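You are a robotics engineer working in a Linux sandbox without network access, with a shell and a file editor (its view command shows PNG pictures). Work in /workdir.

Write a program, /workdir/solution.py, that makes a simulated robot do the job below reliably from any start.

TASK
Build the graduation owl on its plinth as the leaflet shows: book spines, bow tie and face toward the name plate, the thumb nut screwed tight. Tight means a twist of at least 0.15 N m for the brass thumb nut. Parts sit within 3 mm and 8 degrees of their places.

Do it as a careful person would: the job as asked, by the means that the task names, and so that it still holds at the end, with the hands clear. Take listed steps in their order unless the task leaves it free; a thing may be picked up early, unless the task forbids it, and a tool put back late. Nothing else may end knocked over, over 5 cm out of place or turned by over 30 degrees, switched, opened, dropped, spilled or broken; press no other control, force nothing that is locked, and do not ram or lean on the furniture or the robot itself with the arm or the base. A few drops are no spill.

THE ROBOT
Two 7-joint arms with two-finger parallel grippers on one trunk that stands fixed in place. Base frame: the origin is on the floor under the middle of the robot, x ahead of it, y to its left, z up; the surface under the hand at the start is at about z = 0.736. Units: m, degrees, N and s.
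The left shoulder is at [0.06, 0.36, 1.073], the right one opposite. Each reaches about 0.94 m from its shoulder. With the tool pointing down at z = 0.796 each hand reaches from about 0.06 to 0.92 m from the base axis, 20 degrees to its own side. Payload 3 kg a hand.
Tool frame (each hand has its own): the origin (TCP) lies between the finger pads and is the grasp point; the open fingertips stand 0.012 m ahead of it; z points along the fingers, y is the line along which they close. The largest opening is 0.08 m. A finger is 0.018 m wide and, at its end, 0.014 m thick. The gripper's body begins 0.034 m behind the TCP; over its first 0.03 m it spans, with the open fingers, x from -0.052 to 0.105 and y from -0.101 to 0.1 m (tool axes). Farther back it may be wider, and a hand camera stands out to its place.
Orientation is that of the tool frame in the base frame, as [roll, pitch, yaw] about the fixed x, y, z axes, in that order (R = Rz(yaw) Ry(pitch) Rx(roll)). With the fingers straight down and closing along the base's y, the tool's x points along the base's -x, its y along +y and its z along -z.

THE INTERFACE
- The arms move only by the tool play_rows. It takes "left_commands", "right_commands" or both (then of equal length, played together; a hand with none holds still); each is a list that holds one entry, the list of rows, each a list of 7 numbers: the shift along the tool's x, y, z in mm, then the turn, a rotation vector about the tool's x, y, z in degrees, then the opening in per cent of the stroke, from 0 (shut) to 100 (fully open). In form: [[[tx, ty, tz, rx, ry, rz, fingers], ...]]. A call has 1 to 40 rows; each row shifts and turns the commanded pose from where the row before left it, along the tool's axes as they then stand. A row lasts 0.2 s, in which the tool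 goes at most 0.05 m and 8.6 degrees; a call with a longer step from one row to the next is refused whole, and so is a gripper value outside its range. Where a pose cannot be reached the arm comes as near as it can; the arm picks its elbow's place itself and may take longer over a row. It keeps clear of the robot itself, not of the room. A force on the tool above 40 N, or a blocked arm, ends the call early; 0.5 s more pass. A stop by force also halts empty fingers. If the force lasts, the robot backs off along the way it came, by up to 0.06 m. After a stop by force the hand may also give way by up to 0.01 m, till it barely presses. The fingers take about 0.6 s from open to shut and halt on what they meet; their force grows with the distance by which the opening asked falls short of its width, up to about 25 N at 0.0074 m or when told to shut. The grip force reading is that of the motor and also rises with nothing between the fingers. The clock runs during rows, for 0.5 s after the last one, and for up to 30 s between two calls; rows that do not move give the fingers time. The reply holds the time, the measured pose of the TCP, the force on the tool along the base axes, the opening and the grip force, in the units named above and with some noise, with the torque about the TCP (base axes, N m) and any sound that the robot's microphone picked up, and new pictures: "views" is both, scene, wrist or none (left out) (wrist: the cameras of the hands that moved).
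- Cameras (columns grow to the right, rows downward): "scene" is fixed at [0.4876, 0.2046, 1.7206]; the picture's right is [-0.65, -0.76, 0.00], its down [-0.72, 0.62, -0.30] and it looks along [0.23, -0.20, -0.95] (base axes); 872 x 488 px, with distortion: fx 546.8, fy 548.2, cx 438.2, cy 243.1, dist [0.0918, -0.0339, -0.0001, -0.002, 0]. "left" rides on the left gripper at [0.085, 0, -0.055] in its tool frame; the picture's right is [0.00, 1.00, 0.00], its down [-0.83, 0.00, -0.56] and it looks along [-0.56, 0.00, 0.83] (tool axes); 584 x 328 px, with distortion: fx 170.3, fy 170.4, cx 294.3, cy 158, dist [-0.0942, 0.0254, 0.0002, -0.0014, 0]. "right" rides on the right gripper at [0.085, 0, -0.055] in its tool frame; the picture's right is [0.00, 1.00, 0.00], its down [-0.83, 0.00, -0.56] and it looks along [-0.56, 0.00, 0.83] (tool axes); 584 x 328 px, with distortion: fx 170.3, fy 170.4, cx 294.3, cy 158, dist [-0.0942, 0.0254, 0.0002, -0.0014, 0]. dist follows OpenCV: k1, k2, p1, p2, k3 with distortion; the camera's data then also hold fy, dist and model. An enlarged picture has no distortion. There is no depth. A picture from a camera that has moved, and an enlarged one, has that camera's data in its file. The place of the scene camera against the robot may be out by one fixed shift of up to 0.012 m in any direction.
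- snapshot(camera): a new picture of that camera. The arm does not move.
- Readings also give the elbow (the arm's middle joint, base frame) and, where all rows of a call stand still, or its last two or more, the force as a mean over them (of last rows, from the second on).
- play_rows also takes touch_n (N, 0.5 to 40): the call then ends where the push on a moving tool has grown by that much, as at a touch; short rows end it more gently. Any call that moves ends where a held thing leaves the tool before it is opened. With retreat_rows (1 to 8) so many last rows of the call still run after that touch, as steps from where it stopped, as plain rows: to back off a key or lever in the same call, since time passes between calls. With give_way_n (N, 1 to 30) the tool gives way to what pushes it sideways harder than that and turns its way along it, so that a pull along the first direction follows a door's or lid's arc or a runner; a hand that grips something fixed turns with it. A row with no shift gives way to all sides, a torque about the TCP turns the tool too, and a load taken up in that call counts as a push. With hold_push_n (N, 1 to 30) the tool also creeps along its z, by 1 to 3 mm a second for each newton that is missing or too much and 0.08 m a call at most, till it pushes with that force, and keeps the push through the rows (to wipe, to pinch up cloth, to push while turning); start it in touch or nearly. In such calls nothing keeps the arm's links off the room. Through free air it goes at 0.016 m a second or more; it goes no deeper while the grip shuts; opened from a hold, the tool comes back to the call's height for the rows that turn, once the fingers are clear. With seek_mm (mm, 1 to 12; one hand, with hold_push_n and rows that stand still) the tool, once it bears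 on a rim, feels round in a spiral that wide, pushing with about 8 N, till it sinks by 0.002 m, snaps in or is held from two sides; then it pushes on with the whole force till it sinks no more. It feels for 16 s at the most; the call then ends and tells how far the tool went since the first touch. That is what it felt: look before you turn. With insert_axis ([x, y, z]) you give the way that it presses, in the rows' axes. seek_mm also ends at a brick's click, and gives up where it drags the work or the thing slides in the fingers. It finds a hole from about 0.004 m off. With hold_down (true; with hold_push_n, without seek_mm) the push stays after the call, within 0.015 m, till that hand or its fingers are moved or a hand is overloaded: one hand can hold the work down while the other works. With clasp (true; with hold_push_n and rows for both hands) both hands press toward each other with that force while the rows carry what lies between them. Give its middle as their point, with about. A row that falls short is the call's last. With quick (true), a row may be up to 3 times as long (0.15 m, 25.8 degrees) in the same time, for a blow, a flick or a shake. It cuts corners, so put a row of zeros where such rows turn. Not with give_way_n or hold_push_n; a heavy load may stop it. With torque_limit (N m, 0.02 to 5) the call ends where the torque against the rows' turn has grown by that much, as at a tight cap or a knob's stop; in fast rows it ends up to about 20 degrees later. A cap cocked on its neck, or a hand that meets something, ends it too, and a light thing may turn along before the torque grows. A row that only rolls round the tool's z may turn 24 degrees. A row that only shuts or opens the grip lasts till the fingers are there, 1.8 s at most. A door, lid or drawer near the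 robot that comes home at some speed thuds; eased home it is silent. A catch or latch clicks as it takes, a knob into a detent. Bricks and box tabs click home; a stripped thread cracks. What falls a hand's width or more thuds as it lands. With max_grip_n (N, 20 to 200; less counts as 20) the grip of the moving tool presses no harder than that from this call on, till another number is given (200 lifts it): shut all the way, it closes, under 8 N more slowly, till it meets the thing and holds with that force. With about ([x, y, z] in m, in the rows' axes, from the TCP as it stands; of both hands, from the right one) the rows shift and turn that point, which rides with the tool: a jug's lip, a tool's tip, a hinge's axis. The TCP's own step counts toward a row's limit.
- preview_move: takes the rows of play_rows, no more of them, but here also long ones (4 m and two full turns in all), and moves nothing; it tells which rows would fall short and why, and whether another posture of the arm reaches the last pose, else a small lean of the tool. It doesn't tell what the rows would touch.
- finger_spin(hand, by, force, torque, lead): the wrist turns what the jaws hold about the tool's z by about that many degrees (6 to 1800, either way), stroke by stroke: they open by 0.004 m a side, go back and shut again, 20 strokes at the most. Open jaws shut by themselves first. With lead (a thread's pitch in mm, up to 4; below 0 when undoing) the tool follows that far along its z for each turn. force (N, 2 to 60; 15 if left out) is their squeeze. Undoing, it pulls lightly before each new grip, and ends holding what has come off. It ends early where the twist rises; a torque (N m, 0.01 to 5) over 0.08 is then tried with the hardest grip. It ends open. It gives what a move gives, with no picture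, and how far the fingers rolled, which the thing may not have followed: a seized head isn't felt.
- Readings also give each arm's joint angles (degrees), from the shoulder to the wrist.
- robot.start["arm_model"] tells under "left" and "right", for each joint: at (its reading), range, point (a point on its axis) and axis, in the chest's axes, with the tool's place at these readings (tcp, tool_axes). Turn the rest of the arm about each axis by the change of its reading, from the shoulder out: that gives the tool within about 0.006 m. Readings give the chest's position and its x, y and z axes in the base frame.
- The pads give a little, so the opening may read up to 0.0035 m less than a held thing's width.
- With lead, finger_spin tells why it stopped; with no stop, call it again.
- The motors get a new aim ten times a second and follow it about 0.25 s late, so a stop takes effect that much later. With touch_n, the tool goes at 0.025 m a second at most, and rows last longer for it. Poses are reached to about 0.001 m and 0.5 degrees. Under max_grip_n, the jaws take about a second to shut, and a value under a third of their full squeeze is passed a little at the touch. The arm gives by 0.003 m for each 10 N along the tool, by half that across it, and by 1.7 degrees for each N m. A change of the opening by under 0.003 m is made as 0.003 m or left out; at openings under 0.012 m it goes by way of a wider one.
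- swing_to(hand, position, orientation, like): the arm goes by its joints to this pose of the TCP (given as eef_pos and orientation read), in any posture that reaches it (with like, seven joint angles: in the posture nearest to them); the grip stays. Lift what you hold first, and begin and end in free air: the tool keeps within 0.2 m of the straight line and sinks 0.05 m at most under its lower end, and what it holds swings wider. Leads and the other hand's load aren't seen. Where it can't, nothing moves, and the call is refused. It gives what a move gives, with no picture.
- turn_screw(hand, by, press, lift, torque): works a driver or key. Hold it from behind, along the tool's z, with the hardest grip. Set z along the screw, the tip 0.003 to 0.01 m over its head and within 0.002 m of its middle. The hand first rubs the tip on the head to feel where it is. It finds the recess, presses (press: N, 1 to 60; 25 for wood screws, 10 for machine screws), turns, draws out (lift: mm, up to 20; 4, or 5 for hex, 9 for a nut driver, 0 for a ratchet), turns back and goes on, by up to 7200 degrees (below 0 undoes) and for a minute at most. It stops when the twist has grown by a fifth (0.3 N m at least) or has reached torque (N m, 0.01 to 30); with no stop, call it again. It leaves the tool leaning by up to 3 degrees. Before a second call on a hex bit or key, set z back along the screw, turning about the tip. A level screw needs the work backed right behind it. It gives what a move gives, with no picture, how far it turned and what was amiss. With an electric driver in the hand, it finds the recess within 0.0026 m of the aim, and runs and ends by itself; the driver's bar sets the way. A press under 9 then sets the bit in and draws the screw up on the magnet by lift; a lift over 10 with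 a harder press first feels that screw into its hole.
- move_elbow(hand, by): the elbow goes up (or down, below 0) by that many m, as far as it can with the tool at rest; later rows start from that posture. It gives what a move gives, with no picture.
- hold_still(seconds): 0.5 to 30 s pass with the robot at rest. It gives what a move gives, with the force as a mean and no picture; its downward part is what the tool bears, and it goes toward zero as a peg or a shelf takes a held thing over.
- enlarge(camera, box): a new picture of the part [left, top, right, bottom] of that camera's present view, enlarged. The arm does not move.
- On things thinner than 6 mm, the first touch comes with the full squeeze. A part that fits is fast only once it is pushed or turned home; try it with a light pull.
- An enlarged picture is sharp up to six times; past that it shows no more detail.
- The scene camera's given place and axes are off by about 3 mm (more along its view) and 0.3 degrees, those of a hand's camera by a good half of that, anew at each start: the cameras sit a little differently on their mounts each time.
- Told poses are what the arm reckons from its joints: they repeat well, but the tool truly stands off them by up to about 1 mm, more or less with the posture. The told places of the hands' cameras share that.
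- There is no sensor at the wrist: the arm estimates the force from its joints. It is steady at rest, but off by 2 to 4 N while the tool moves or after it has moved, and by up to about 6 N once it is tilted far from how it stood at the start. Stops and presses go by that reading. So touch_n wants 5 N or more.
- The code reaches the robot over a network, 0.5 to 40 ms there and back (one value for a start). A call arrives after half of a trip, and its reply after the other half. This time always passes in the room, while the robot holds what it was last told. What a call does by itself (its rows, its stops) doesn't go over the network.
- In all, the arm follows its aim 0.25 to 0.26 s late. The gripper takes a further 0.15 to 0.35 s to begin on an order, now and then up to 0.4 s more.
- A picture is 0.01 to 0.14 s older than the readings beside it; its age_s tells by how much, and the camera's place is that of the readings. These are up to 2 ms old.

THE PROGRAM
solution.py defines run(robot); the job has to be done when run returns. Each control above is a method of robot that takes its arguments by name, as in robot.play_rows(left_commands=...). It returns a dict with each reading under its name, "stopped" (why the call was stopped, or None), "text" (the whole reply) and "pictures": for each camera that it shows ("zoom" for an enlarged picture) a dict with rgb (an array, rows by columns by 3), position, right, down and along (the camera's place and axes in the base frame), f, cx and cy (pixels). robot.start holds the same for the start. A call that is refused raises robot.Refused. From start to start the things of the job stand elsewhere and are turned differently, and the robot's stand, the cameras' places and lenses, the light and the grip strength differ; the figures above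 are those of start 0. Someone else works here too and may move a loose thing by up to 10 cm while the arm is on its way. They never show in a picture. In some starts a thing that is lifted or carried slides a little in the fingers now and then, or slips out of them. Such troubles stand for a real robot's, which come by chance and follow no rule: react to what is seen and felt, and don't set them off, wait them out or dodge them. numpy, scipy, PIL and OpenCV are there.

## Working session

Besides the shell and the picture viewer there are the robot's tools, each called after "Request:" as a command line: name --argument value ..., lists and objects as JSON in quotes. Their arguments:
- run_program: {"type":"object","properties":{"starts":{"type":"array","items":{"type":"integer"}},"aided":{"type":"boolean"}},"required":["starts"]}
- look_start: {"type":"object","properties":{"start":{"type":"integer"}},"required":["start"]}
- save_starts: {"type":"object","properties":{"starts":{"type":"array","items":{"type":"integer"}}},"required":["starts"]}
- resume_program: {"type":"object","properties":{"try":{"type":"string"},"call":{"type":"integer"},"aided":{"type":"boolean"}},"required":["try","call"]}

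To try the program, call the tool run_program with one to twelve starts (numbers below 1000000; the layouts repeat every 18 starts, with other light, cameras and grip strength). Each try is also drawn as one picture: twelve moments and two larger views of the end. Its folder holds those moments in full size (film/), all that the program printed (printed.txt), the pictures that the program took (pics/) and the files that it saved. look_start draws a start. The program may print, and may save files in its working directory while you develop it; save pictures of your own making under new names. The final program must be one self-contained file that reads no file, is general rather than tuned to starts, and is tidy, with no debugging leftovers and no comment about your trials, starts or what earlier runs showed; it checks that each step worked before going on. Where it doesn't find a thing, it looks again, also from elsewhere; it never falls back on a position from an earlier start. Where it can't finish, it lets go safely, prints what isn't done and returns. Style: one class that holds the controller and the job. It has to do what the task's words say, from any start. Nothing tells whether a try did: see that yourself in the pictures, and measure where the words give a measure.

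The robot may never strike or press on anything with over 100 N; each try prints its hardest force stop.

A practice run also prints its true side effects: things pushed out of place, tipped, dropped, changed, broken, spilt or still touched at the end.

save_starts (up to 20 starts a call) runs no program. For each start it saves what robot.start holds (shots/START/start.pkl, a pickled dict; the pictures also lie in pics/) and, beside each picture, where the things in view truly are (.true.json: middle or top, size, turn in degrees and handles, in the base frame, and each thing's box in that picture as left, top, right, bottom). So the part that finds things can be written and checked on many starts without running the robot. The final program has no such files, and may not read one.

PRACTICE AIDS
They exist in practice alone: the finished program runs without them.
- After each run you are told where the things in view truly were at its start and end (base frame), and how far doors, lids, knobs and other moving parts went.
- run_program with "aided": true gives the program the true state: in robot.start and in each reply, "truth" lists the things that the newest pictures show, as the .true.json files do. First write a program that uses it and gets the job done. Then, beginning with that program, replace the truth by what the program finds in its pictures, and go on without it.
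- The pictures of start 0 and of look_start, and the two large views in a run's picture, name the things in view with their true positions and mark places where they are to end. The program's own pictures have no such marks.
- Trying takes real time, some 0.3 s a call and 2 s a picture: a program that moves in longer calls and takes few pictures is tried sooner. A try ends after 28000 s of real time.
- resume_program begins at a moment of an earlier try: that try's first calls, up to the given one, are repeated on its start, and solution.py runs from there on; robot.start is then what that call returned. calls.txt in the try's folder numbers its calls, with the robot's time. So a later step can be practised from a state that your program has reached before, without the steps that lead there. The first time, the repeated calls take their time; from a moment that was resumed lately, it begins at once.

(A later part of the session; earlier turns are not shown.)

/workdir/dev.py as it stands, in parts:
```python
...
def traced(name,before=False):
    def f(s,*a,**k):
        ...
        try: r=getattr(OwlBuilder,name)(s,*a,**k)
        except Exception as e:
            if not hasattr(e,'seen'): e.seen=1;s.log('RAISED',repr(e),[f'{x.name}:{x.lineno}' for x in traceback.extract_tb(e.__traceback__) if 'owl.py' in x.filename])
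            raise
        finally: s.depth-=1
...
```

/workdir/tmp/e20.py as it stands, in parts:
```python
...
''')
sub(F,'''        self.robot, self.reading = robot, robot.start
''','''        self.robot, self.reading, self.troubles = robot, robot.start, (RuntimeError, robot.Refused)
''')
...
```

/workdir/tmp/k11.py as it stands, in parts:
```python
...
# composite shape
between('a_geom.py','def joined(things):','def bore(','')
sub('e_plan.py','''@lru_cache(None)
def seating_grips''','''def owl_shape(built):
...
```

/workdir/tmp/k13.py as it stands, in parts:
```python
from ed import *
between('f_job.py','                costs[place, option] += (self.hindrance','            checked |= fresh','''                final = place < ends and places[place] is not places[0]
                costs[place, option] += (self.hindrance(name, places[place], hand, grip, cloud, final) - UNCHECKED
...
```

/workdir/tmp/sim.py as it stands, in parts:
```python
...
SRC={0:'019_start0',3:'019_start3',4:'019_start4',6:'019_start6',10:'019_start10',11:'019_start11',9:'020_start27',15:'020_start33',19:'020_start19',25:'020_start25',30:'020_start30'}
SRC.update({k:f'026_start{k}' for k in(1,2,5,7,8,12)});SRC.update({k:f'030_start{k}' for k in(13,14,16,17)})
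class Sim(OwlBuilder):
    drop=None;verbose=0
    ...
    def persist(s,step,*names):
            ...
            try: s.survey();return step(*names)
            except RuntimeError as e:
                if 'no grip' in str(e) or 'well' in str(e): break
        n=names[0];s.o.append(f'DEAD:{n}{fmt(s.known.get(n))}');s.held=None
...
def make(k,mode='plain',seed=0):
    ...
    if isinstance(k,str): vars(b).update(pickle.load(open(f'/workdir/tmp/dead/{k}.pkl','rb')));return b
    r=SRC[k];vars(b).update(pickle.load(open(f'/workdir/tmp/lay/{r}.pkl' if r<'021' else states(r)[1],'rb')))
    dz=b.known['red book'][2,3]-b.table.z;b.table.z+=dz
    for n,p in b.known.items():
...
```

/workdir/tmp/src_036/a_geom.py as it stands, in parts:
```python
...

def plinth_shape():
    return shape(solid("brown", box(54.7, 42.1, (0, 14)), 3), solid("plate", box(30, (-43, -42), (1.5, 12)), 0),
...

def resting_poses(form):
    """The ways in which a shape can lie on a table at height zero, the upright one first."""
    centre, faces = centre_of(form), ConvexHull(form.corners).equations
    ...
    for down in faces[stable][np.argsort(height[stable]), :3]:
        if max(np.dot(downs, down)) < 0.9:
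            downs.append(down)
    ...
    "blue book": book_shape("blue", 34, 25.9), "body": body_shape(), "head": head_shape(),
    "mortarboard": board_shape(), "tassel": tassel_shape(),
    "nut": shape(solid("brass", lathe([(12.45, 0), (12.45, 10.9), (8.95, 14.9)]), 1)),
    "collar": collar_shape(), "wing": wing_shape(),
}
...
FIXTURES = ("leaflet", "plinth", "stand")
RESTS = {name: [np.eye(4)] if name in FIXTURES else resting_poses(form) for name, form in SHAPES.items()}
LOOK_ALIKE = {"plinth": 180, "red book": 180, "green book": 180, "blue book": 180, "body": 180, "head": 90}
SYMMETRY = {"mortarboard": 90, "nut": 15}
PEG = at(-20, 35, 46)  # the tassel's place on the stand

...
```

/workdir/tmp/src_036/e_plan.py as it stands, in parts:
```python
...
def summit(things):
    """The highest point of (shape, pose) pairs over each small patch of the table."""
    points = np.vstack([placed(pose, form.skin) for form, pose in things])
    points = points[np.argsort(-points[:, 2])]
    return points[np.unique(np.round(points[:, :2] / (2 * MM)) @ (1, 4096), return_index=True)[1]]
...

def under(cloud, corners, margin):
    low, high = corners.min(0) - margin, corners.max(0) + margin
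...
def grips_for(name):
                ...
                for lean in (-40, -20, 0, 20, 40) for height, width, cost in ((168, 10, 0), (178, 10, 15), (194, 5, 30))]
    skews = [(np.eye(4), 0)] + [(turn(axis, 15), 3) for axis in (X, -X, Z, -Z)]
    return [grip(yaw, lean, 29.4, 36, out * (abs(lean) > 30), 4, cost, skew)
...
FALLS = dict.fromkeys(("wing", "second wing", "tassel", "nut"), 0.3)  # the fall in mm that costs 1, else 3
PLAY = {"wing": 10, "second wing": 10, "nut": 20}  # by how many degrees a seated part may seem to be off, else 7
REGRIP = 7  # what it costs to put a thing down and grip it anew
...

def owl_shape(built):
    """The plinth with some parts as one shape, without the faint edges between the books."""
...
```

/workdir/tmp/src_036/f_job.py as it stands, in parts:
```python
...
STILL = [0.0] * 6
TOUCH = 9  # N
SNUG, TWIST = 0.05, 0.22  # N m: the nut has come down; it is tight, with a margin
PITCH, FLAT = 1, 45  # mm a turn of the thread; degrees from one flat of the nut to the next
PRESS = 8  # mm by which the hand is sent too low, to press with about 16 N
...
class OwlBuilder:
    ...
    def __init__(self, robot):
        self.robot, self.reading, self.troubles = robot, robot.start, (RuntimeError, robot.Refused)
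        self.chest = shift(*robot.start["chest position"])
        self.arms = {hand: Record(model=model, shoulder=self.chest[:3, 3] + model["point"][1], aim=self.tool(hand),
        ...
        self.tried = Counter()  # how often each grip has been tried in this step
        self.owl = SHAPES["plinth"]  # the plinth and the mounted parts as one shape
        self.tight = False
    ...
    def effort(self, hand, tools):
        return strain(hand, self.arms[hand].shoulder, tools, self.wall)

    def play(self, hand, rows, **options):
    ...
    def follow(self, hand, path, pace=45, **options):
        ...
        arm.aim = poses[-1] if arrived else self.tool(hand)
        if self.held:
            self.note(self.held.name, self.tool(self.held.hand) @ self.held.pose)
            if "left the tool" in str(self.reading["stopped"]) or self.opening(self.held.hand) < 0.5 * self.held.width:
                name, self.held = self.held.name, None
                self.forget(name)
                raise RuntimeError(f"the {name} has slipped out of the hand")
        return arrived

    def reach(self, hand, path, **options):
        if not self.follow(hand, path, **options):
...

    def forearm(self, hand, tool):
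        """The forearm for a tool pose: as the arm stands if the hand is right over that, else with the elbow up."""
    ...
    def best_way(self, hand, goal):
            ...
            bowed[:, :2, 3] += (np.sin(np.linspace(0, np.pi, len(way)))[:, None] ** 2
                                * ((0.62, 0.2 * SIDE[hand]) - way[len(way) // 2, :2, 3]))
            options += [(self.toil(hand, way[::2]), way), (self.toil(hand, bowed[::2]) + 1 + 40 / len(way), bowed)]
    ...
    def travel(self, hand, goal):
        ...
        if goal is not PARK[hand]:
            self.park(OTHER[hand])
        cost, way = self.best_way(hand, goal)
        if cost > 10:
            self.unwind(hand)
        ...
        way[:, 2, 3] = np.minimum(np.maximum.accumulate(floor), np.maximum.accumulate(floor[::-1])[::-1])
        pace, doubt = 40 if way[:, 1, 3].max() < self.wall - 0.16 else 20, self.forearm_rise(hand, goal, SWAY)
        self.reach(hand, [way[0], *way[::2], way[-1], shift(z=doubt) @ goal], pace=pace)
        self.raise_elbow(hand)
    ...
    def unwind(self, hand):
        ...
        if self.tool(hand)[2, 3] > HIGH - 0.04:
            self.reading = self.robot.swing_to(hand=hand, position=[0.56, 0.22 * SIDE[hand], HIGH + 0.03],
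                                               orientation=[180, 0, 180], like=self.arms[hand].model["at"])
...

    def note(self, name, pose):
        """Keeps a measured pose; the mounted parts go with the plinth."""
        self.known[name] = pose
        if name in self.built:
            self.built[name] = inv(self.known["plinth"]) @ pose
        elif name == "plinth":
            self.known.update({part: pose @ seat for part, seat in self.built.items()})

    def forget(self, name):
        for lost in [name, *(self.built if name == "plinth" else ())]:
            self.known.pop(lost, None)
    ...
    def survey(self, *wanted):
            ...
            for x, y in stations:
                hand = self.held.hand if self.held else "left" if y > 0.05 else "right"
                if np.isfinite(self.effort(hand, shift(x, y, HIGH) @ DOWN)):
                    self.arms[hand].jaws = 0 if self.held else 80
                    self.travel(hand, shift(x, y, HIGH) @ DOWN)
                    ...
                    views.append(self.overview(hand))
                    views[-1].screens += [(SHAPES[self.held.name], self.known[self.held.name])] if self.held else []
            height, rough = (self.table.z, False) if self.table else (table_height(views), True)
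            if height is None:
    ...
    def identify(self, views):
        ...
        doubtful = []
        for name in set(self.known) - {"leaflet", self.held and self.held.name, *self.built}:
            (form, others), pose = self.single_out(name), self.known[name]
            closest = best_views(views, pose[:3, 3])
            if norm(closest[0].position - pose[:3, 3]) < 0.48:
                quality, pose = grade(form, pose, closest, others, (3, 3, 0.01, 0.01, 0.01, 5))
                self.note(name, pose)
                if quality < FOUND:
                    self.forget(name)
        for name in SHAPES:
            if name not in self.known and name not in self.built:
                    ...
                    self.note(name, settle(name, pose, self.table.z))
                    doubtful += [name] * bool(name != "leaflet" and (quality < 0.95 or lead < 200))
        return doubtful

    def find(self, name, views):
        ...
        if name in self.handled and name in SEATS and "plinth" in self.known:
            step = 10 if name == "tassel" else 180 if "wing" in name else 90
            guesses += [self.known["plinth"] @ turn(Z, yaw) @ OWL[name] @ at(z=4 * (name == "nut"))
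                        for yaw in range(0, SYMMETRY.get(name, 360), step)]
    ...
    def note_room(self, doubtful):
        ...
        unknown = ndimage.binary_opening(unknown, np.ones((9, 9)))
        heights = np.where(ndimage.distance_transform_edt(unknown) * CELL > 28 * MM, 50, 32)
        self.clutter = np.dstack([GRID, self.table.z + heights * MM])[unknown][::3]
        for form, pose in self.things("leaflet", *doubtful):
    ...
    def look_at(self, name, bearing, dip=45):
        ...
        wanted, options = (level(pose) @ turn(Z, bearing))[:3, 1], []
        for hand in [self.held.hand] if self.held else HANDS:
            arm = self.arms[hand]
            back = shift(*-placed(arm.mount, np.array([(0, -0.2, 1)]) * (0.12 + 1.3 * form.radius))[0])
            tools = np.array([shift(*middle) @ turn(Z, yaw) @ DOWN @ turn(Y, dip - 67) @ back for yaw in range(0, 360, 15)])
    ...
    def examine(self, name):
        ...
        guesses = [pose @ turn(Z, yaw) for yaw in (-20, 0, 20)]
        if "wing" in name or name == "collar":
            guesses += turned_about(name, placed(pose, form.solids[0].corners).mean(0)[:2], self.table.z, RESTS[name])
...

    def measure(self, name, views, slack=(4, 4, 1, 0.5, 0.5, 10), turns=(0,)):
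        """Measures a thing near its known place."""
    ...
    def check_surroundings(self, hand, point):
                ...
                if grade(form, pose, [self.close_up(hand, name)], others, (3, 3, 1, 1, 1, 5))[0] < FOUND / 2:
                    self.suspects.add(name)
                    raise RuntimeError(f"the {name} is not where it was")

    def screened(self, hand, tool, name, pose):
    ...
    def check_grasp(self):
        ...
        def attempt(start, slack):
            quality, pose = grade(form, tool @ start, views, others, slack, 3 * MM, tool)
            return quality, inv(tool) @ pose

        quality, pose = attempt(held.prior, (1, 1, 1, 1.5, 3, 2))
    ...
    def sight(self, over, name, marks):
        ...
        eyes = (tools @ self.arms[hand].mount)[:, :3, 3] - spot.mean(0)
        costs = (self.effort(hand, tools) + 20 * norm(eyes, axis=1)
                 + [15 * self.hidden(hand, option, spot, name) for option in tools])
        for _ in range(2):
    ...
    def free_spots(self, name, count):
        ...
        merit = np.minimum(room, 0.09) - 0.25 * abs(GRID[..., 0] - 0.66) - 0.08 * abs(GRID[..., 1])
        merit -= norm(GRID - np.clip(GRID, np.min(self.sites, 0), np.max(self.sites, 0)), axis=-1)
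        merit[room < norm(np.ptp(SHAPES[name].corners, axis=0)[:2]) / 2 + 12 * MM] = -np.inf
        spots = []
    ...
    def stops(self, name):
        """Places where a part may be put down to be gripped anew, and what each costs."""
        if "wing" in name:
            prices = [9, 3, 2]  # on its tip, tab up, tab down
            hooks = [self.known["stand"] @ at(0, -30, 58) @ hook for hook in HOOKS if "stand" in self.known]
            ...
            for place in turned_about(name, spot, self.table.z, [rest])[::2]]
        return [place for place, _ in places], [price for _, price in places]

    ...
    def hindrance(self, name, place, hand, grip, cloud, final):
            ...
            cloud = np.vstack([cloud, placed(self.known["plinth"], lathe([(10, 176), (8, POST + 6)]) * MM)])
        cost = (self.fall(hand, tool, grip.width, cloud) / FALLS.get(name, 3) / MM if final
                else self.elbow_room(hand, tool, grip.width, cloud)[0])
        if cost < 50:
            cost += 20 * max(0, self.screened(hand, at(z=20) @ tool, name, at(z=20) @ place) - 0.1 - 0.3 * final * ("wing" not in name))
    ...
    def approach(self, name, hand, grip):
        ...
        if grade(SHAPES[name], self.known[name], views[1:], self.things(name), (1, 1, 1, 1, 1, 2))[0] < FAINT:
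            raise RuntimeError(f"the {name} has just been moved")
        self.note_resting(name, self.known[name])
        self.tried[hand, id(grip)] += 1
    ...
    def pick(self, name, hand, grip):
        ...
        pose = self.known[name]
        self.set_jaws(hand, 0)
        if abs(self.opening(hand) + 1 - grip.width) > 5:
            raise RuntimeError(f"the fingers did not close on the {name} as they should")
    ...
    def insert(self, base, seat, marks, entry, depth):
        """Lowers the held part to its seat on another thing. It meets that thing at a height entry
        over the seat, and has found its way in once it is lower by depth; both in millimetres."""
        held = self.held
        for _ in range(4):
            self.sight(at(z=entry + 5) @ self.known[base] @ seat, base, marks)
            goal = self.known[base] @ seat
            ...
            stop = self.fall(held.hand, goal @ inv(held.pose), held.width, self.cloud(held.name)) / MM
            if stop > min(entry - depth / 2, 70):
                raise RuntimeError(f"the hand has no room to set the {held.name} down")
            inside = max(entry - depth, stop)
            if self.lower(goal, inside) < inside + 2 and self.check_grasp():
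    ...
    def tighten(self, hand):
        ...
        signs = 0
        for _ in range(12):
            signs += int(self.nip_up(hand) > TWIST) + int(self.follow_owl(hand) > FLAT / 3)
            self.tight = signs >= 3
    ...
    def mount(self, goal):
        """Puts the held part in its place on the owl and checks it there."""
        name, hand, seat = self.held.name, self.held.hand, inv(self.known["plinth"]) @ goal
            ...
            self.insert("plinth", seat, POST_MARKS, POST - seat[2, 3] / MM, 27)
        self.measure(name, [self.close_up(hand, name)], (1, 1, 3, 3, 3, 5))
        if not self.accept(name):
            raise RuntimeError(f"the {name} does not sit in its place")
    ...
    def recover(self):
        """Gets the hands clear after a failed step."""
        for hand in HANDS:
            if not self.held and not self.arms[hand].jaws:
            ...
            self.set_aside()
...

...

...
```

View /workdir/tmp/a.jpg

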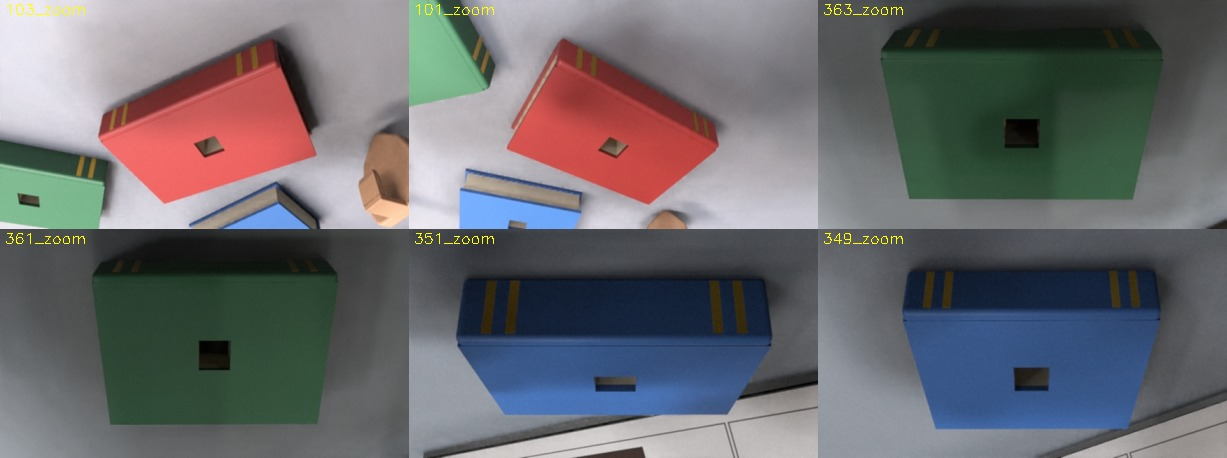

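```bash
cd /workdir/tmp; cat > n1.py <<'E'
from ed import *
A,E,F='a_geom.py','e_plan.py','f_job.py'
sub(A,'''def plinth_shape():''','''def nut_shape():
    return shape(solid("brass", lathe([(12.45, 0), (12.45, 10.9), (8.95, 14.9)]), 1),
                 solid("hole", lathe([(3.1, -0.05), (3.1, 10)], 16), 0.7))


def plinth_shape():''')
sub(A,'''    "mortarboard": board_shape(), "tassel": tassel_shape(),
    "nut": shape(solid("brass", lathe([(12.45, 0), (12.45, 10.9), (8.95, 14.9)]), 1)),
    "collar": collar_shape(), "wing": wing_shape(),''','''    "mortarboard": board_shape(), "tassel": tassel_shape(), "nut": nut_shape(),
    "collar": collar_shape(), "wing": wing_shape(),''')
sub(E,'(turn(axis, 15), 3)','(turn(axis, 15), 14)')
sub(E,'''def owl_shape(built):''','''def longest_fall(name):
    """From how many millimetres over its seat a part may still be let go."""
    return 6 if "wing" in name else 3 if name in FALLS else min(70, POST - 14 - OWL[name][2, 3] / MM)


def owl_shape(built):''')
sub(F,'''TOUCH = 9  # N
''','''TOUCH = 9  # N
SQUEEZE = 3.5  # mm by which the fingers are sent into a thing that they carry
''')
sub(F,'''        self.owl = SHAPES["plinth"]  #''','''        self.heading = None  # the hand that travelled last, and where to
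        self.setbacks = []  # the headings at which this step has failed
        self.owl = SHAPES["plinth"]  #''')
sub(F,'''        return strain(hand, self.arms[hand].shoulder, tools, self.wall)
''','''        """The strain on an arm at tool poses; those that have led to trouble cost more."""
        failures = sum(near(tools, pose, 0.2, 25) for other, pose in self.setbacks if other == hand)
        return strain(hand, self.arms[hand].shoulder, tools, self.wall) + failures ** 2

    def exposure(self, points):
        """How far points lie out from the midst of the things, toward the table's edges."""
        low, high = np.min(self.sites, 0) + 0.06, np.max(self.sites, 0) - 0.06
        return norm(points[..., :2] - np.clip(points[..., :2], low, high), axis=-1)
''')
sub(F,'''                raise RuntimeError(f"the {name} has slipped out of the hand")
''','''                raise RuntimeError(f"the {name} has slipped out of the hand")
            if len(path) and hand == self.held.hand and self.opening(hand) < arm.jaws + SQUEEZE - 1:
                self.squeeze(hand)
''')
sub(F,'''    def forearm(self, hand, tool):''','''    def squeeze(self, hand):
        """Shuts the fingers on a thing, then eases them so that they cannot shoot it away."""
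        self.set_jaws(hand, 0)
        if self.opening(hand) > 16:
            self.set_jaws(hand, self.opening(hand) - SQUEEZE)

    def forearm(self, hand, tool):''')
sub(F,'''((0.62, 0.2 * SIDE[hand]) - way''','''((0.65, 0.2 * SIDE[hand]) - way''')
sub(F,'''            self.park(OTHER[hand])
        cost''','''            self.park(OTHER[hand])
        self.heading = hand, goal
        cost''')
sub(F,'''        pace, doubt = 40 if way[:, 1, 3].max() < self.wall - 0.16 else 20, self.forearm_rise(hand, goal, SWAY)
''','''        pace = 20 if self.held or way[:, 1, 3].max() > self.wall - 0.16 else 40
        doubt = self.forearm_rise(hand, goal, SWAY)
''')
sub(F,'position=[0.56, 0.22 * SIDE[hand], HIGH + 0.03]','position=[0.64, 0.22 * SIDE[hand], HIGH + 0.03]')
between(F,'    def note(self','    def forget','''    def note(self, name, pose):
        """Keeps a measured pose; the plinth and the mounted parts go together."""
        if name in self.built:
            self.note("plinth", shift(*(pose - self.known[name])[:3, 3]) @ self.known["plinth"])
            self.built[name] = inv(self.known["plinth"]) @ pose
        elif name == "plinth":
            self.known.update({part: pose @ seat for part, seat in self.built.items()})
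        self.known[name] = pose

''')
sub(F,'''hand = self.held.hand if self.held else "left" if y > 0.05 else "right"''','''hand = "left" if y > 0.05 else "right"''')
sub(F,'''self.arms[hand].jaws = 0 if self.held else 80''','''self.arms[hand].jaws = 80''')
sub(F,'''                    views[-1].screens += [(SHAPES[self.held.name], self.known[self.held.name])] if self.held else []
''','')
sub(F,'''{"leaflet", self.held and self.held.name, *self.built}''','''{"leaflet", *self.built}''')
sub(F,'''            if norm(closest[0].position - pose[:3, 3]) < 0.48:
                quality, pose = grade(form, pose, closest, others, (3, 3, 0.01, 0.01, 0.01, 5))
                self.note(name, pose)
                if quality < FOUND:
                    self.forget(name)
''','''            if name in self.suspects or norm(closest[0].position - pose[:3, 3]) < 0.48:
                quality, seen = grade(form, pose, closest, others, (3, 3, 0.01, 0.01, 0.01, 5))
                if quality < FOUND:
                    self.forget(name)
                elif not near(seen, pose, 4 * MM, 4):
                    self.note(name, seen)
''')
sub(F,'''                    doubtful += [name] * bool(name != "leaflet" and (quality < 0.95 or lead < 200))
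''','''                    small = name in self.handled and form.radius < 35 * MM  # it may lie any way up
                    doubtful += [name] * bool(name != "leaflet" and (quality < 0.95 or lead < 200 or small))
''')
sub(F,'''            step = 10 if name == "tassel" else 180 if "wing" in name else 90
            guesses += [self.known["plinth"] @ turn(Z, yaw) @ OWL[name] @ at(z=4 * (name == "nut"))''','''            step = 10 if name == "tassel" else 360 if "wing" in name else 90
            guesses += [self.places(name)[0] @ turn(Z, yaw) @ at(z=4 * (name == "nut"))''')
sub(F,'''        for hand in [self.held.hand] if self.held else HANDS:
            arm = self.arms[hand]
''','''        for hand, arm in self.arms.items():
''')
sub(F,'''if "wing" in name or name == "collar":''','''if "wing" in name or name in ("collar", "nut"):''')
sub(F,'''        if quality < FOUND:
            raise RuntimeError(f"the {name} is not where it was")
''','''        if quality < FOUND:
            self.miss(name)
''')
sub(F,'''                    self.suspects.add(name)
                    raise RuntimeError(f"the {name} is not where it was")
''','''                    self.miss(name)
''')
sub(F,'''            raise RuntimeError(f"the {name} has just been moved")
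''','''            self.miss(name)
''')
sub(F,'''    def measure(self''','''    def miss(self, name):
        self.suspects.add(name)
        raise RuntimeError(f"the {name} is not where it was")

    def measure(self''')
sub(F,'''            return quality, inv(tool) @ pose
''','''            way, angle = gap(inv(tool) @ pose, held.prior)
            return quality - 0.015 * (max(0, angle - 3) + max(0, way / MM - 3)), inv(tool) @ pose
''')
sub(F,'''        costs = (self.effort(hand, tools) + 20 * norm(eyes, axis=1)
''','''        costs = (self.effort(hand, tools) + 20 * norm(eyes, axis=1) + 20 * self.exposure(tools[:, :3, 3])
''')
sub(F,'''        merit -= norm(GRID - np.clip(GRID, np.min(self.sites, 0), np.max(self.sites, 0)), axis=-1)
''','''        merit -= 0.3 * self.exposure(GRID) + np.maximum(self.exposure(GRID) - 0.06, 0)
''')
between(F,'        if "wing" in name:\n            prices','        return [place for','''        wing = "wing" in name
        rests = list(zip(RESTS[name][1:], (3, 2))) if wing else [(RESTS[name][0], 0)]  # a wing: tab up or down
        places = [(self.known["stand"] @ at(0, -30, 58) @ hook, 1) for hook in HOOKS if wing and "stand" in self.known]
        places += [(place, price + 40 * self.exposure(spot)) for spot in self.free_spots(name, 5)
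                   for rest, price in rests for place in turned_about(name, spot, self.table.z, [rest])[::2]]
''')
sub(F,'''        cost = (self.fall(hand, tool, grip.width, cloud) / FALLS.get(name, 3) / MM if final
                else self.elbow_room(hand, tool, grip.width, cloud)[0])
''','''        if final:
            fall = self.fall(hand, tool, grip.width, cloud) / MM
            cost = fall / FALLS.get(name, 3) if fall < longest_fall(name) - (0 if self.held else 2) else np.inf
        else:
            cost = self.elbow_room(hand, tool, grip.width, cloud)[0]
''')
sub(F,'''        self.set_jaws(hand, 0)
        if abs(''','''        self.squeeze(hand)
        if abs(''')
sub(F,'''        over the seat, and has found its way in once it is lower by depth; both in millimetres."""
        held = self.held
        for _ in range(4):''','''        over the seat, and has found its way in once it is lower by depth; both in millimetres.
        The part stays in the hand if that, on a close look, has no room to set it down."""
        held = self.held
        for _ in range(3):''')
sub(F,'''            if stop > min(entry - depth / 2, 70):
                raise RuntimeError(f"the hand has no room to set the {held.name} down")
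''','''            if stop >= longest_fall(held.name):
                return
''')
sub(F,'''        """Puts the held part in its place on the owl and checks it there."""''','''        """Puts the held part in its place on the owl and checks it there, unless the hand has no room."""''')
sub(F,'''        self.measure(name, [self.close_up(hand, name)], (1, 1, 3, 3, 3, 5))
''','''        if self.held:
            return
        self.measure(name, [self.close_up(hand, name)], (1, 1, 3, 3, 3, 5))
''')
sub(F,'''        for _ in range(12):
            self.reading = self.robot.finger_spin''','''        for _ in range(20):
            self.reading = self.robot.finger_spin''')
sub(F,'''        """Gets the hands clear after a failed step."""
        for hand in HANDS:
            if not self.held and not self.arms[hand].jaws:''','''        """Gets the hands clear and empty after a failed step."""
        for hand in HANDS:
            if not self.held and self.arms[hand].jaws < self.opening(hand) - 1:''')
sub(F,'''        if self.held and self.held.quality < FAINT:''','''        if self.held:''')
sub(F,'''        if self.held and self.held.name != name:
            self.set_aside()
        if name in self.known and not self.held:''','''        if name in self.known:''')
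between(F,'''            if goal is not None:
                return self.mount(goal)''','''        raise RuntimeError(f"no grip takes''','''            up = self.known[name][2]
            if goal is not None:
                self.mount(goal)
            elif np.isinf(limit) or max(up[2], up[0] * ("wing" in name)) < 0.85:
                self.fish_out(name)
            elif not (self.clear_way(name) or self.bring_in_reach(name, "nut")):
                limit = np.inf
            if name in self.built:
                return
''')
sub(F,'''        self.tried.clear()
''','''        self.tried.clear()
        self.setbacks.clear()
''')
sub(F,'''                print(f"Trouble: {trouble}.")
''','''                print(f"Trouble: {trouble}.")
                self.setbacks += [self.heading] * bool(self.heading)
''')
sub(F,'''            self.recover()
            if self.held:
                self.set_aside()
''','''            self.recover()
''')
sub(F,'''        heights = np.where(ndimage.distance_transform_edt(unknown) * CELL > 28 * MM, 50, 32)
''','''        inward = ndimage.distance_transform_edt(unknown) * CELL / MM
        heights = np.where(inward > np.where(self.table.bulky, 100, 28), 50, 32)
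''')
build()
E
python n1.py; export OMP_NUM_THREADS=1; python m2.py 033_start1000 > /dev/null; python w2.py | cut -c1-110 | tail -14; cd ..; sh tmp/t.sh 034_start1004 0 420 130 | head -50
```

```text
right z [ 0.5 -0.1 -0.8] y [0.2 1.  0. ] 2.2 ['clut -3', 'leaf -51', 'rest -32']
right z [ 0.5  0.  -0.8] y [-0.1  1.   0. ] 1.4 ['clut -3', 'leaf -734', 'rest -76']
right z [ 0.5  0.2 -0.8] y [-0.3  0.9  0. ] 1.3 ['clut 23', 'leaf -734', 'rest -81']
right z [ 0.5  0.3 -0.8] y [-0.5  0.8  0. ] 1.7 ['clut 23', 'leaf -734', 'rest -92']
right z [ 0.4  0.4 -0.8] y [-0.7  0.7  0. ] 4.0 ['clut 23', 'leaf -734', 'rest -108']
right z [ 0.6 -0.1 -0.8] y [-0.2 -1.  -0. ] 1.5 ['clut -1', 'leaf -54', 'rest -26']
right z [ 0.7 -0.1 -0.7] y [-0.2 -1.  -0. ] 1.0 ['clut 4', 'leaf -734', 'rest -10']
right z [ 0.8 -0.1 -0.6] y [-0.2 -1.  -0. ] 2.0 ['clut 8', 'leaf -734', 'rest 2']
right z [ 0.6  0.  -0.8] y [ 0.1 -1.  -0. ] 1.0 ['clut -1', 'leaf -734', 'rest -67']
right z [ 0.7  0.1 -0.7] y [ 0.1 -1.  -0. ] 1.2 ['clut 4', 'leaf -734', 'rest -46']
right z [ 0.8  0.1 -0.6] y [ 0.1 -1.  -0. ] 2.6 ['clut 8', 'leaf -734', 'rest -19']
right z [ 0.6  0.2 -0.8] y [ 0.3 -0.9 -0. ] 1.4 ['clut -1', 'leaf -734', 'rest -72']
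right z [ 0.7  0.2 -0.7] y [ 0.3 -0.9 -0. ] 1.8 ['clut 5', 'leaf -734', 'rest -49']
right z [ 0.7  0.2 -0.6] y [ 0.3 -0.9 -0. ] 3.3 ['clut 9', 'leaf -734', 'rest -28']
50 identify 14s #1 q1.35
55 examine red book #2 q1.53 (588.1,156.6,733.0 y142.5 t0.0) err[0.1 -1.4 -1.0 y-0 T0]
55 BRING_IN_REACH done [148, 140, 139, 138, 140, 141, 142, 140, 144, 142, 142]
55 plan red book cost=11.87 left  -
65 plan red book cost=13.05 left  -
65 PUT_DOWN (602.5,200.0,733.6 y120.0 t0.0)
71 plan red book cost=6.05 left  L
81 plan red book cost=6.44 left  L
97 plan green book cost=9.49 left  -
107 plan green book cost=9.49 left  -
107 PUT_DOWN (602.5,202.5,733.5 y120.0 t0.0)
113 plan green book cost=2.49 left  L
123 plan green book cost=2.48 left  L
139 plan blue book cost=inf
139 CLEAR_WAY blue book
139 plan blue book cost=inf
139 BRING_IN_REACH done [120, 120, 120, 120, 120, 120, 120, 120, 120, 120, 120]
139 plan blue book cost=inf
139 FISH_OUT blue book
139 plan blue book cost=inf
139 SHIFT_TO tassel ..
139 plan tassel cost=0.27 left  L
149 plan tassel cost=0.00 left  L
149 PUT_DOWN (605.0,117.5,759.5 y0.0 t0.0)
155 plan blue book cost=inf
155 FISH_OUT blue book
155 plan blue book cost=inf
155 SHIFT_TO wing ..
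155 plan wing cost=0.00 right  L
166 plan wing cost=0.00 right  L
166 PUT_DOWN (747.5,-82.5,733.3 y150.0 t0.0)
172 plan blue book cost=inf
172 FISH_OUT blue book
172 plan blue book cost=inf
172 SHIFT_TO wing ..
172 plan wing cost=0.00 right  L
182 plan wing cost=0.00 right  L
182 PUT_DOWN (737.5,-77.5,733.3 y150.0 t0.0)
188 plan blue book cost=inf
188 FISH_OUT blue book
188 plan blue book cost=inf
188 SHIFT_TO wing ..
188 plan wing cost=0.00 right  L
198 plan wing cost=0.00 right  L
198 PUT_DOWN (737.5,-77.5,733.3 y150.0 t0.0)
204 plan blue book cost=inf
204 FISH_OUT blue book
204 plan blue book cost=inf
204 SHIFT_TO wing ..
204 plan wing cost=0.00 right  L
```

```bash
cd /workdir/tmp; export OMP_NUM_THREADS=1; cat > w2.py <<'E'
from sim import *
def why(b,name,G=None,n=14):
    P=b.known[name];G=G or GRIPS[name];R=b.rate(G,[P])[0];opts=[(h,g) for h in HANDS for g in G];L=[]
    C={m:summit([(SHAPES[m],p)]) for m,p in b.known.items() if m!=name};C['clut']=b.clutter
    for (h,g),r in zip(opts,R):
        if np.isfinite(r):
            t=P@g.pose;A=b.arm_at(h,t,g.width+8)
            hit={m[:5]+'hf'[k]:round(rise_needed([a],c,0,.0015)*1e3) for m,c in C.items() for k,a in enumerate(A)}
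            L.append((max(hit.values()),f"{h} z{t[:3,2].round(2)} y{t[:3,1].round(2)} {r:.1f} {({m:v for m,v in hit.items() if v>0})}"))
    print(name,fmt(P),len(L));[print(' ',l) for _,l in sorted(L)[:n]]
if __name__=='__main__':
    b=restored(sys.argv[1],int(sys.argv[2]),Sim);print({n:fmt(p) for n,p in b.known.items() if n in('plinth','leaflet')},b.wall);why(b,sys.argv[3])
E
python w2.py 034_start1004 1 "blue book"; python m2.py 034_start1004 >/dev/null; python -c "
import cv2;i=cv2.imread('m.jpg');cv2.imwrite('m.jpg',i[60:620,200:1000])"
```

```text
{'leaflet': '(925.0,110.0,733.0 y-90.0 t0.0)', 'plinth': '(721.0,255.7,733.0 y30.8 t0.0)'} 0.6665374753598521
blue book (864.5,65.0,733.0 y-123.2 t0.0) 6
  left z[ 0.3 -0.2 -0.9] y[0.6 0.8 0. ] 4.5 {'plintf': 37}
  left z[ 0.3 -0.2 -0.9] y[-0.6 -0.8 -0. ] 5.4 {'plintf': 46}
  left z[ 0.4 -0.3 -0.8] y[0.6 0.8 0. ] 1.5 {'plintf': 86}
  left z[ 0.5 -0.3 -0.8] y[-0.6 -0.8 -0. ] 6.8 {'plintf': 99}
  left z[ 0.4 -0.3 -0.8] y[0.6 0.8 0. ] 0.4 {'plintf': 104, 'tasseh': 13}
  left z[ 0.5 -0.3 -0.8] y[-0.6 -0.8 -0. ] 7.6 {'plintf': 112, 'tasseh': 16}
```

View /workdir/tmp/m.jpg

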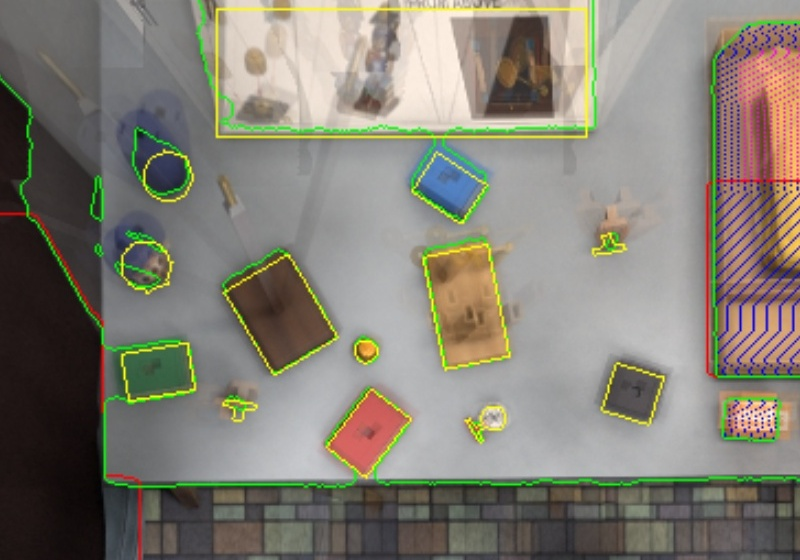

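```bash
cd /workdir/tmp; grep "tassel" ../runs/034_start1004/log.txt | grep -v "leaf" | cut -c1-220 | tail -22; python -c "
from case import *
for n in('tassel','nut','collar','wing'): print(n,[r[2].round(2).tolist() for r in RESTS[n]],centre_of(SHAPES[n])*1e3)"
```

```text
1370 1740  measure tassel #221 q1.66 (626.3,-110.8,739.5 y2.3 t28.2) moved [ 0.4  0.3  0.5  0.8 -0.4  0.2] err[0.2 -0.8 0.7 y0 T29]
1370 1740  plan tassel -> cost=11.56 hand=left grip=grip(z[-0.2 -0.1 -1. ] x[ 0.9  0.3 -0.3] at[-0.  -0.8 12.9]) goal=(738.8,243.5,915.9 y129.8 t0.1) last=True 0s
1373 1743  measure tassel #222 q1.72 (626.4,-110.3,740.2 y2.2 t28.0) moved [ 0.1  0.5  0.7 -0.2  0.2 -0.2] err[0.3 -0.4 1.4 y0 T29]
1375 1746  measure tassel #223 q1.69 (626.3,-110.2,739.8 y2.2 t28.0) moved [-0.1  0.1 -0.4 -0.  -0.1 -0. ] err[0.2 -0.3 1.0 y0 T29]
1380 1752  plan tassel -> cost=8.31 hand=left grip=grip(z[-0.3 -0.1 -1. ] x[ 0.9  0.3 -0.3] at[-0.6 -0.  13. ]) goal=(738.8,243.5,915.9 y129.8 t0.1) last=True 0s
1390 1765   RAISED RuntimeError('the hand has no room to set the tassel down') ['mount:1780', 'insert:1695']
1391 1767 SURVEY tassel
1423 1780 ADD tassel
1423 1780  plan tassel -> cost=8.51 hand=left grip=grip(z[-0.3 -0.1 -1. ] x[ 0.9  0.3 -0.3] at[-0.5  0.1 12.8]) goal=(739.2,243.2,915.8 y129.8 t0.1) last=True 0s
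1433 1792   RAISED RuntimeError('the hand has no room to set the tassel down') ['mount:1780', 'insert:1695']
1434 1793 SURVEY tassel
1466 1806 ADD tassel
1466 1806  plan tassel -> cost=9.34 hand=left grip=grip(z[-0.3 -0.1 -1. ] x[ 0.9  0.3 -0.3] at[-0.6  0.1 12.5]) goal=(739.3,243.2,915.7 y129.9 t0.0) last=True 0s
1476 1818   RAISED RuntimeError('the hand has no room to set the tassel down') ['mount:1780', 'insert:1695']
1477 1820 SURVEY tassel
1509 1834 ADD tassel
1509 1834  plan tassel -> cost=5.85 hand=left grip=grip(z[-0.2 -0.1 -1. ] x[ 0.9  0.4 -0.2] at[-1.4 -0.4 13.1]) goal=(739.2,243.2,915.7 y129.8 t0.2) last=True 0s
1519 1846   RAISED RuntimeError('the hand has no room to set the tassel down') ['mount:1780', 'insert:1695']
1520 1847 SURVEY tassel
1552 1860 ADD tassel
1552 1860  plan tassel -> cost=7.09 hand=left grip=grip(z[-0.2 -0.1 -1. ] x[ 0.9  0.4 -0.2] at[-1.5 -0.2 12.7]) goal=(738.9,243.2,916.0 y129.6 t0.3) last=True 0s
1592 1902   measure tassel #251 q1.59 (738.2,244.9,916.7 y129.6 t0.4) moved [-0.9  0.1  0.7 -0.2  0.   0.2] err[-1.1 -0.1 0.6 y-0 T0]
tassel [[0.0, 0.0, 1.0, 0.03], [-0.1, -0.99, 0.0, 0.01], [-0.1, 0.99, 0.0, 0.01], [-0.01, 0.0, -1.0, 0.01], [-0.12, -0.57, -0.82, 0.01], [-0.12, 0.57, -0.82, 0.01], [0.45, 0.06, 0.89, 0.0], [0.4, -0.4, 0.83, 0.01]] [24.21 -0.   -3.13]
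nut [[0.0, 0.0, 1.0, 0.0], [-0.0, 0.0, -1.0, 0.01], [-0.92, 0.38, 0.0, 0.01], [0.38, 0.92, -0.0, 0.01], [0.61, -0.79, 0.0, 0.01], [-0.38, -0.92, 0.0, 0.01], [-0.38, 0.92, -0.0, 0.01], [0.13, -0.99, -0.0, 0.01], [-0.92, -0.38, 0.0, 0.01], [0.99, 0.13, 0.0, 0.01], [0.79, 0.61, 0.0, 0.01], [0.92, -0.38, 0.0, 0.01]] [-0.  -0.   8.6]
collar [[0.0, 0.0, 1.0, 0.0], [-0.0, 0.0, -1.0, 0.01], [1.0, -0.02, 0.0, 0.01], [-1.0, -0.02, 0.0, 0.01], [0.29, -0.96, 0.0, 0.01], [-0.29, -0.96, 0.0, 0.01], [-0.0, 1.0, 0.0, 0.03]] [ 0.   -3.35  6.  ]
wing [[0.0, 0.0, 1.0, -0.0], [-1.0, 0.0, 0.0, 0.0], [0.91, 0.0, 0.42, 0.0], [0.68, -0.7, 0.22, 0.01], [0.68, 0.7, 0.22, 0.01], [-0.0, -0.95, 0.3, 0.01], [-0.0, 0.95, 0.3, 0.01], [-0.0, 0.96, -0.28, 0.03], [-0.0, -0.96, -0.28, 0.03], [-0.0, 0.0, -1.0, 0.05], [0.21, 0.52, -0.83, 0.04], [0.21, -0.52, -0.83, 0.04]] [-1.1   0.   27.32]
```

```bash
cd /workdir/tmp; cat > n2.py <<'E'
from ed import *
A,E,F='a_geom.py','e_plan.py','f_job.py'
sub(A,'''def resting_poses(form):
    """The ways in which a shape can lie on a table at height zero, the upright one first."""''','''def resting_poses(form, symmetric):
    """The different ways in which a shape can lie on a table at height zero, the upright one first."""''')
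sub(A,'''        if max(np.dot(downs, down)) < 0.9:''','''        if max(np.dot(downs, down)) < 0.9 and not (symmetric and min(abs(np.dot(downs, Z) - down[2])) < 0.01):''')
sub(A,'''RESTS = {name: [np.eye(4)] if name in FIXTURES else resting_poses(form) for name, form in SHAPES.items()}
''','')
sub(A,'''PEG = at(''','''RESTS = {name: [np.eye(4)] if name in FIXTURES else resting_poses(form, name in SYMMETRY)
         for name, form in SHAPES.items()}
PEG = at(''')
sub(E,'''    points = np.vstack([placed(pose, form.skin) for form, pose in things])
''','''    points = np.vstack([np.zeros((0, 3))] + [placed(pose, form.skin) for form, pose in things])
''')
sub(F,'''        wing = "wing" in name
        rests = list(zip(RESTS[name][1:], (3, 2))) if wing else [(RESTS[name][0], 0)]  # a wing: tab up or down
''','''        wing, upright = "wing" in name, max(RESTS[name][name == "tassel":], key=lambda rest: rest[2, 2])
        rests = list(zip(RESTS[name][1:], (3, 2))) if wing else [(upright, 0)]  # a wing: tab up or down
''')
between(F,'    def plan_unhindered','    def outlook','''    def plan_without(self, others, name, goals, grips=None):
        """The plan for a part if some other things were not there."""
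        known = dict(self.known)
        for other in others:
            self.forget(other)
        move = self.plan(name, goals, grips)
        self.known = known
        return move

    def arm_in(self, name, move):
        """The arm at the beginning and at the end of a move."""
        return [piece for pose in (self.known[name], move.goal)
                for piece in self.arm_at(move.hand, pose @ move.grip.pose, move.grip.width + 14)]

    def clear_way(self, others, name, goals, grips=None):
        """Moves the one of some things that hinders a good grip on a part most. Tells whether it did."""
        move = self.plan_without(others, name, goals, grips)
        if move.cost >= (np.inf if grips else AWKWARD):
            return False
        arm = self.arm_in(name, move)
        others = [other for other in others if meets(arm, other, self.known[other], 7 * MM)]
        return any(self.shift_to(other, [place for place in self.stops(other)[0] if not meets(arm, other, place)])
                   for other in sorted(others, key=lambda other: self.plan_without([other], name, goals, grips).cost))

    def fish_out(self, name):
        """Picks up anyhow a part that has tipped over or is hemmed in, and lays it down better.
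        Where no grip is free, a neighbour is moved away first."""
        goals, grips = [self.known[name]], list(makeshift_grips(name, self.known[name], self.table.z))
        move = self.plan(name, goals, grips)
        if np.isfinite(move.cost):
            self.pick(name, move.hand, move.grip)
        elif not self.clear_way(self.loose(name) + ["plinth"] * ("tassel" not in self.built), name, goals, grips):
            raise RuntimeError(f"no grip is free on the {name}")
        if self.held:
            self.set_aside()

''')
sub(F,'self.plan_unhindered(name).cost','self.plan_without(self.loose(name), name, self.places(name)).cost')
sub(F,'self.clear_way(name) or','self.clear_way(self.loose(name), name, self.places(name)) or')
sub(F,'''        hopes, costs = moving.copy(), np.full(len(places), np.inf)
        for name in names:
''','''        moving[1:] += 60 * self.exposure(places[1:, :3, 3])
        hopes, doubts, costs = moving.copy(), np.zeros(len(places)), np.full(len(places), np.inf)
        for name in names:
            fetch = self.plan_without(["plinth", *self.loose(name)], name, [self.known[name]])
            arm = self.arm_in(name, fetch) if np.isfinite(fetch.cost) else []
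            doubts += [15 * meets(arm, "plinth", place) for place in places]
''')
sub(F,'''        best, doubts = 0, np.zeros(len(places))
''','''        best = 0
''')
sub(E,'''def under(cloud''','''def meets(things, name, pose, margin=25 * MM):
    """Whether (shape, pose) pairs that come down from above get near a thing at a pose."""
    return rise_needed(things, placed(pose, SHAPES[name].skin), 0, margin) > 0


def under(cloud''')
build()
E
python n2.py; sed -i "s/^SRC.update({k:f'026_start/SRC.update({k:f'026_start/" sim.py; python - <<'E'
s=open('/workdir/tmp/sim.py').read()
s=s.replace("class Sim(","SRC.update({100:'033_start1000',104:'034_start1004',101:'034_start1001',103:'034_start1003',105:'034_start1005'})\nclass Sim(").replace("if r<'021'","if r<'021' or r[:3]=='033'")
s=s.replace("    dz=b.known","    b.clutter[b.table.bulky[tuple(np.int32((b.clutter[:,:2]-GRID[0,0])/CELL+.5).T)],2]=b.table.z+.032\n    dz=b.known")
open('/workdir/tmp/sim.py','w').write(s)
E
export OMP_NUM_THREADS=1; time python sim.py plain 0 100 104
```

```text
multiprocessing.pool.RemoteTraceback: 
"""
Traceback (most recent call last):
  File "/workdir/tmp/sim.py", line 68, in one
    cv2.setNumThreads(1);b=make(*a);t=time.time();owl.print=lambda *a:0;b.build()
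                                                                        ~~~~~~~^^
  File "/workdir/owl.py", line 2051, in build
    self.persist(self.bring_in_reach, *parts[number:number + LOOK_AHEAD[name]])
    ~~~~~~~~~~~~^^^^^^^^^^^^^^^^^^^^^^^^^^^^^^^^^^^^^^^^^^^^^^^^^^^^^^^^^^^^^^^
  File "/workdir/tmp/sim.py", line 51, in persist
    try: s.survey();return step(*names)
                           ~~~~^^^^^^^^
  File "/workdir/owl.py", line 1998, in bring_in_reach
    cost = moving[best] + self.plan("plinth", [places[best]]).cost if best else 0
                          ~~~~~~~~~^^^^^^^^^^^^^^^^^^^^^^^^^^
  File "/workdir/tmp/sim.py", line 34, in plan
    t=time.time();s.last=super().plan(name,*a)
                         ~~~~~~~~~~~~^^^^^^^^^
  File "/workdir/owl.py", line 1633, in plan
    costs[place, option] += (self.hindrance(name, places[place], hand, grip, cloud, final) - UNCHECKED
                             ~~~~~~~~~~~~~~^^^^^^^^^^^^^^^^^^^^^^^^^^^^^^^^^^^^^^^^^^^^^^^
  File "/workdir/owl.py", line 1646, in hindrance
    cost = fall / FALLS.get(name, 3) if fall < longest_fall(name) - (0 if self.held else 2) else np.inf
                                               ~~~~~~~~~~~~^^^^^^
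  File "/workdir/owl.py", line 969, in longest_fall
    return 6 if "wing" in name else 3 if name in FALLS else min(70, POST - 14 - OWL[name][2, 3] / MM)
                                                                                ~~~^^^^^^
KeyError: 'plinth'
"""

The above exception was the direct cause of the following exception:

Traceback (most recent call last):
  File "/workdir/tmp/sim.py", line 71, in <module>
    for l in Pool(2).imap(one,[(k,sys.argv[1],int(sys.argv[2])) for k in (list(map(int,sys.argv[3:])) or sorted(SRC))]): print(l,flush=True)
             ~~~~~~~~~~~~^^^^^^^^^^^^^^^^^^^^^^^^^^^^^^^^^^^^^^^^^^^^^^^^^^^^^^^^^^^^^^^^^^^^^^^^^^^^^^^^^^^^^^^^^^^^^^
KeyError: 'plinth'

real	0m12.590s
user	0m15.056s
sys	0m0.944s
```

```bash
cd /workdir/tmp; cat > n3.py <<'E'
from ed import *
A,E,F='a_geom.py','e_plan.py','f_job.py'
between(E,'def longest_fall','def owl_shape','')
sub(E,'''PLAY = {''','''LONGEST_FALLS = {"wing": 6, "second wing": 6, "head": 57, "mortarboard": 17, "tassel": 3.5, "nut": 3, "plinth": 3}  # else 70
PLAY = {''')
sub(F,'longest_fall(name)','LONGEST_FALLS.get(name, 70)')
sub(F,'longest_fall(held.name)','LONGEST_FALLS.get(held.name, 70)')
sub(F,'''        self.robot, self.reading, self.troubles = robot, robot.start, (RuntimeError, robot.Refused)
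''','''        self.robot, self.reading = robot, robot.start
''')
sub(F,'except self.troubles as','except Exception as')
sub(F,'suppress(*self.troubles)','suppress(Exception)')
build()
E
python n3.py; python - <<'E'
s=open('/workdir/tmp/sim.py').read()
s=s.replace("            except RuntimeError as e:\n","            except Exception as e:\n                if not isinstance(e,RuntimeError): import traceback;traceback.print_exc();break\n")
open('/workdir/tmp/sim.py','w').write(s)
E
export OMP_NUM_THREADS=1; time python sim.py plain 0 100 104
```

```text
100 96s red3 gre13_ gre2 blu16_ blu6 bod4 win10~ win0 sec21h sec6 col13_ col0 hea5 mor1 tas11~ tas2 nut3
104 108s red12_ red4 gre13_ gre5 DEAD:blue book(864.5,65.0,733.1 y-123.2 t0.0) bod5 pli0_(777.5,177.5,733.0 y75.0 t0.0) win11h win3 sec4 col6 hea4 mor1 tas2 nut0
real	1m49.474s
user	2m36.736s
sys	0m4.866s
```

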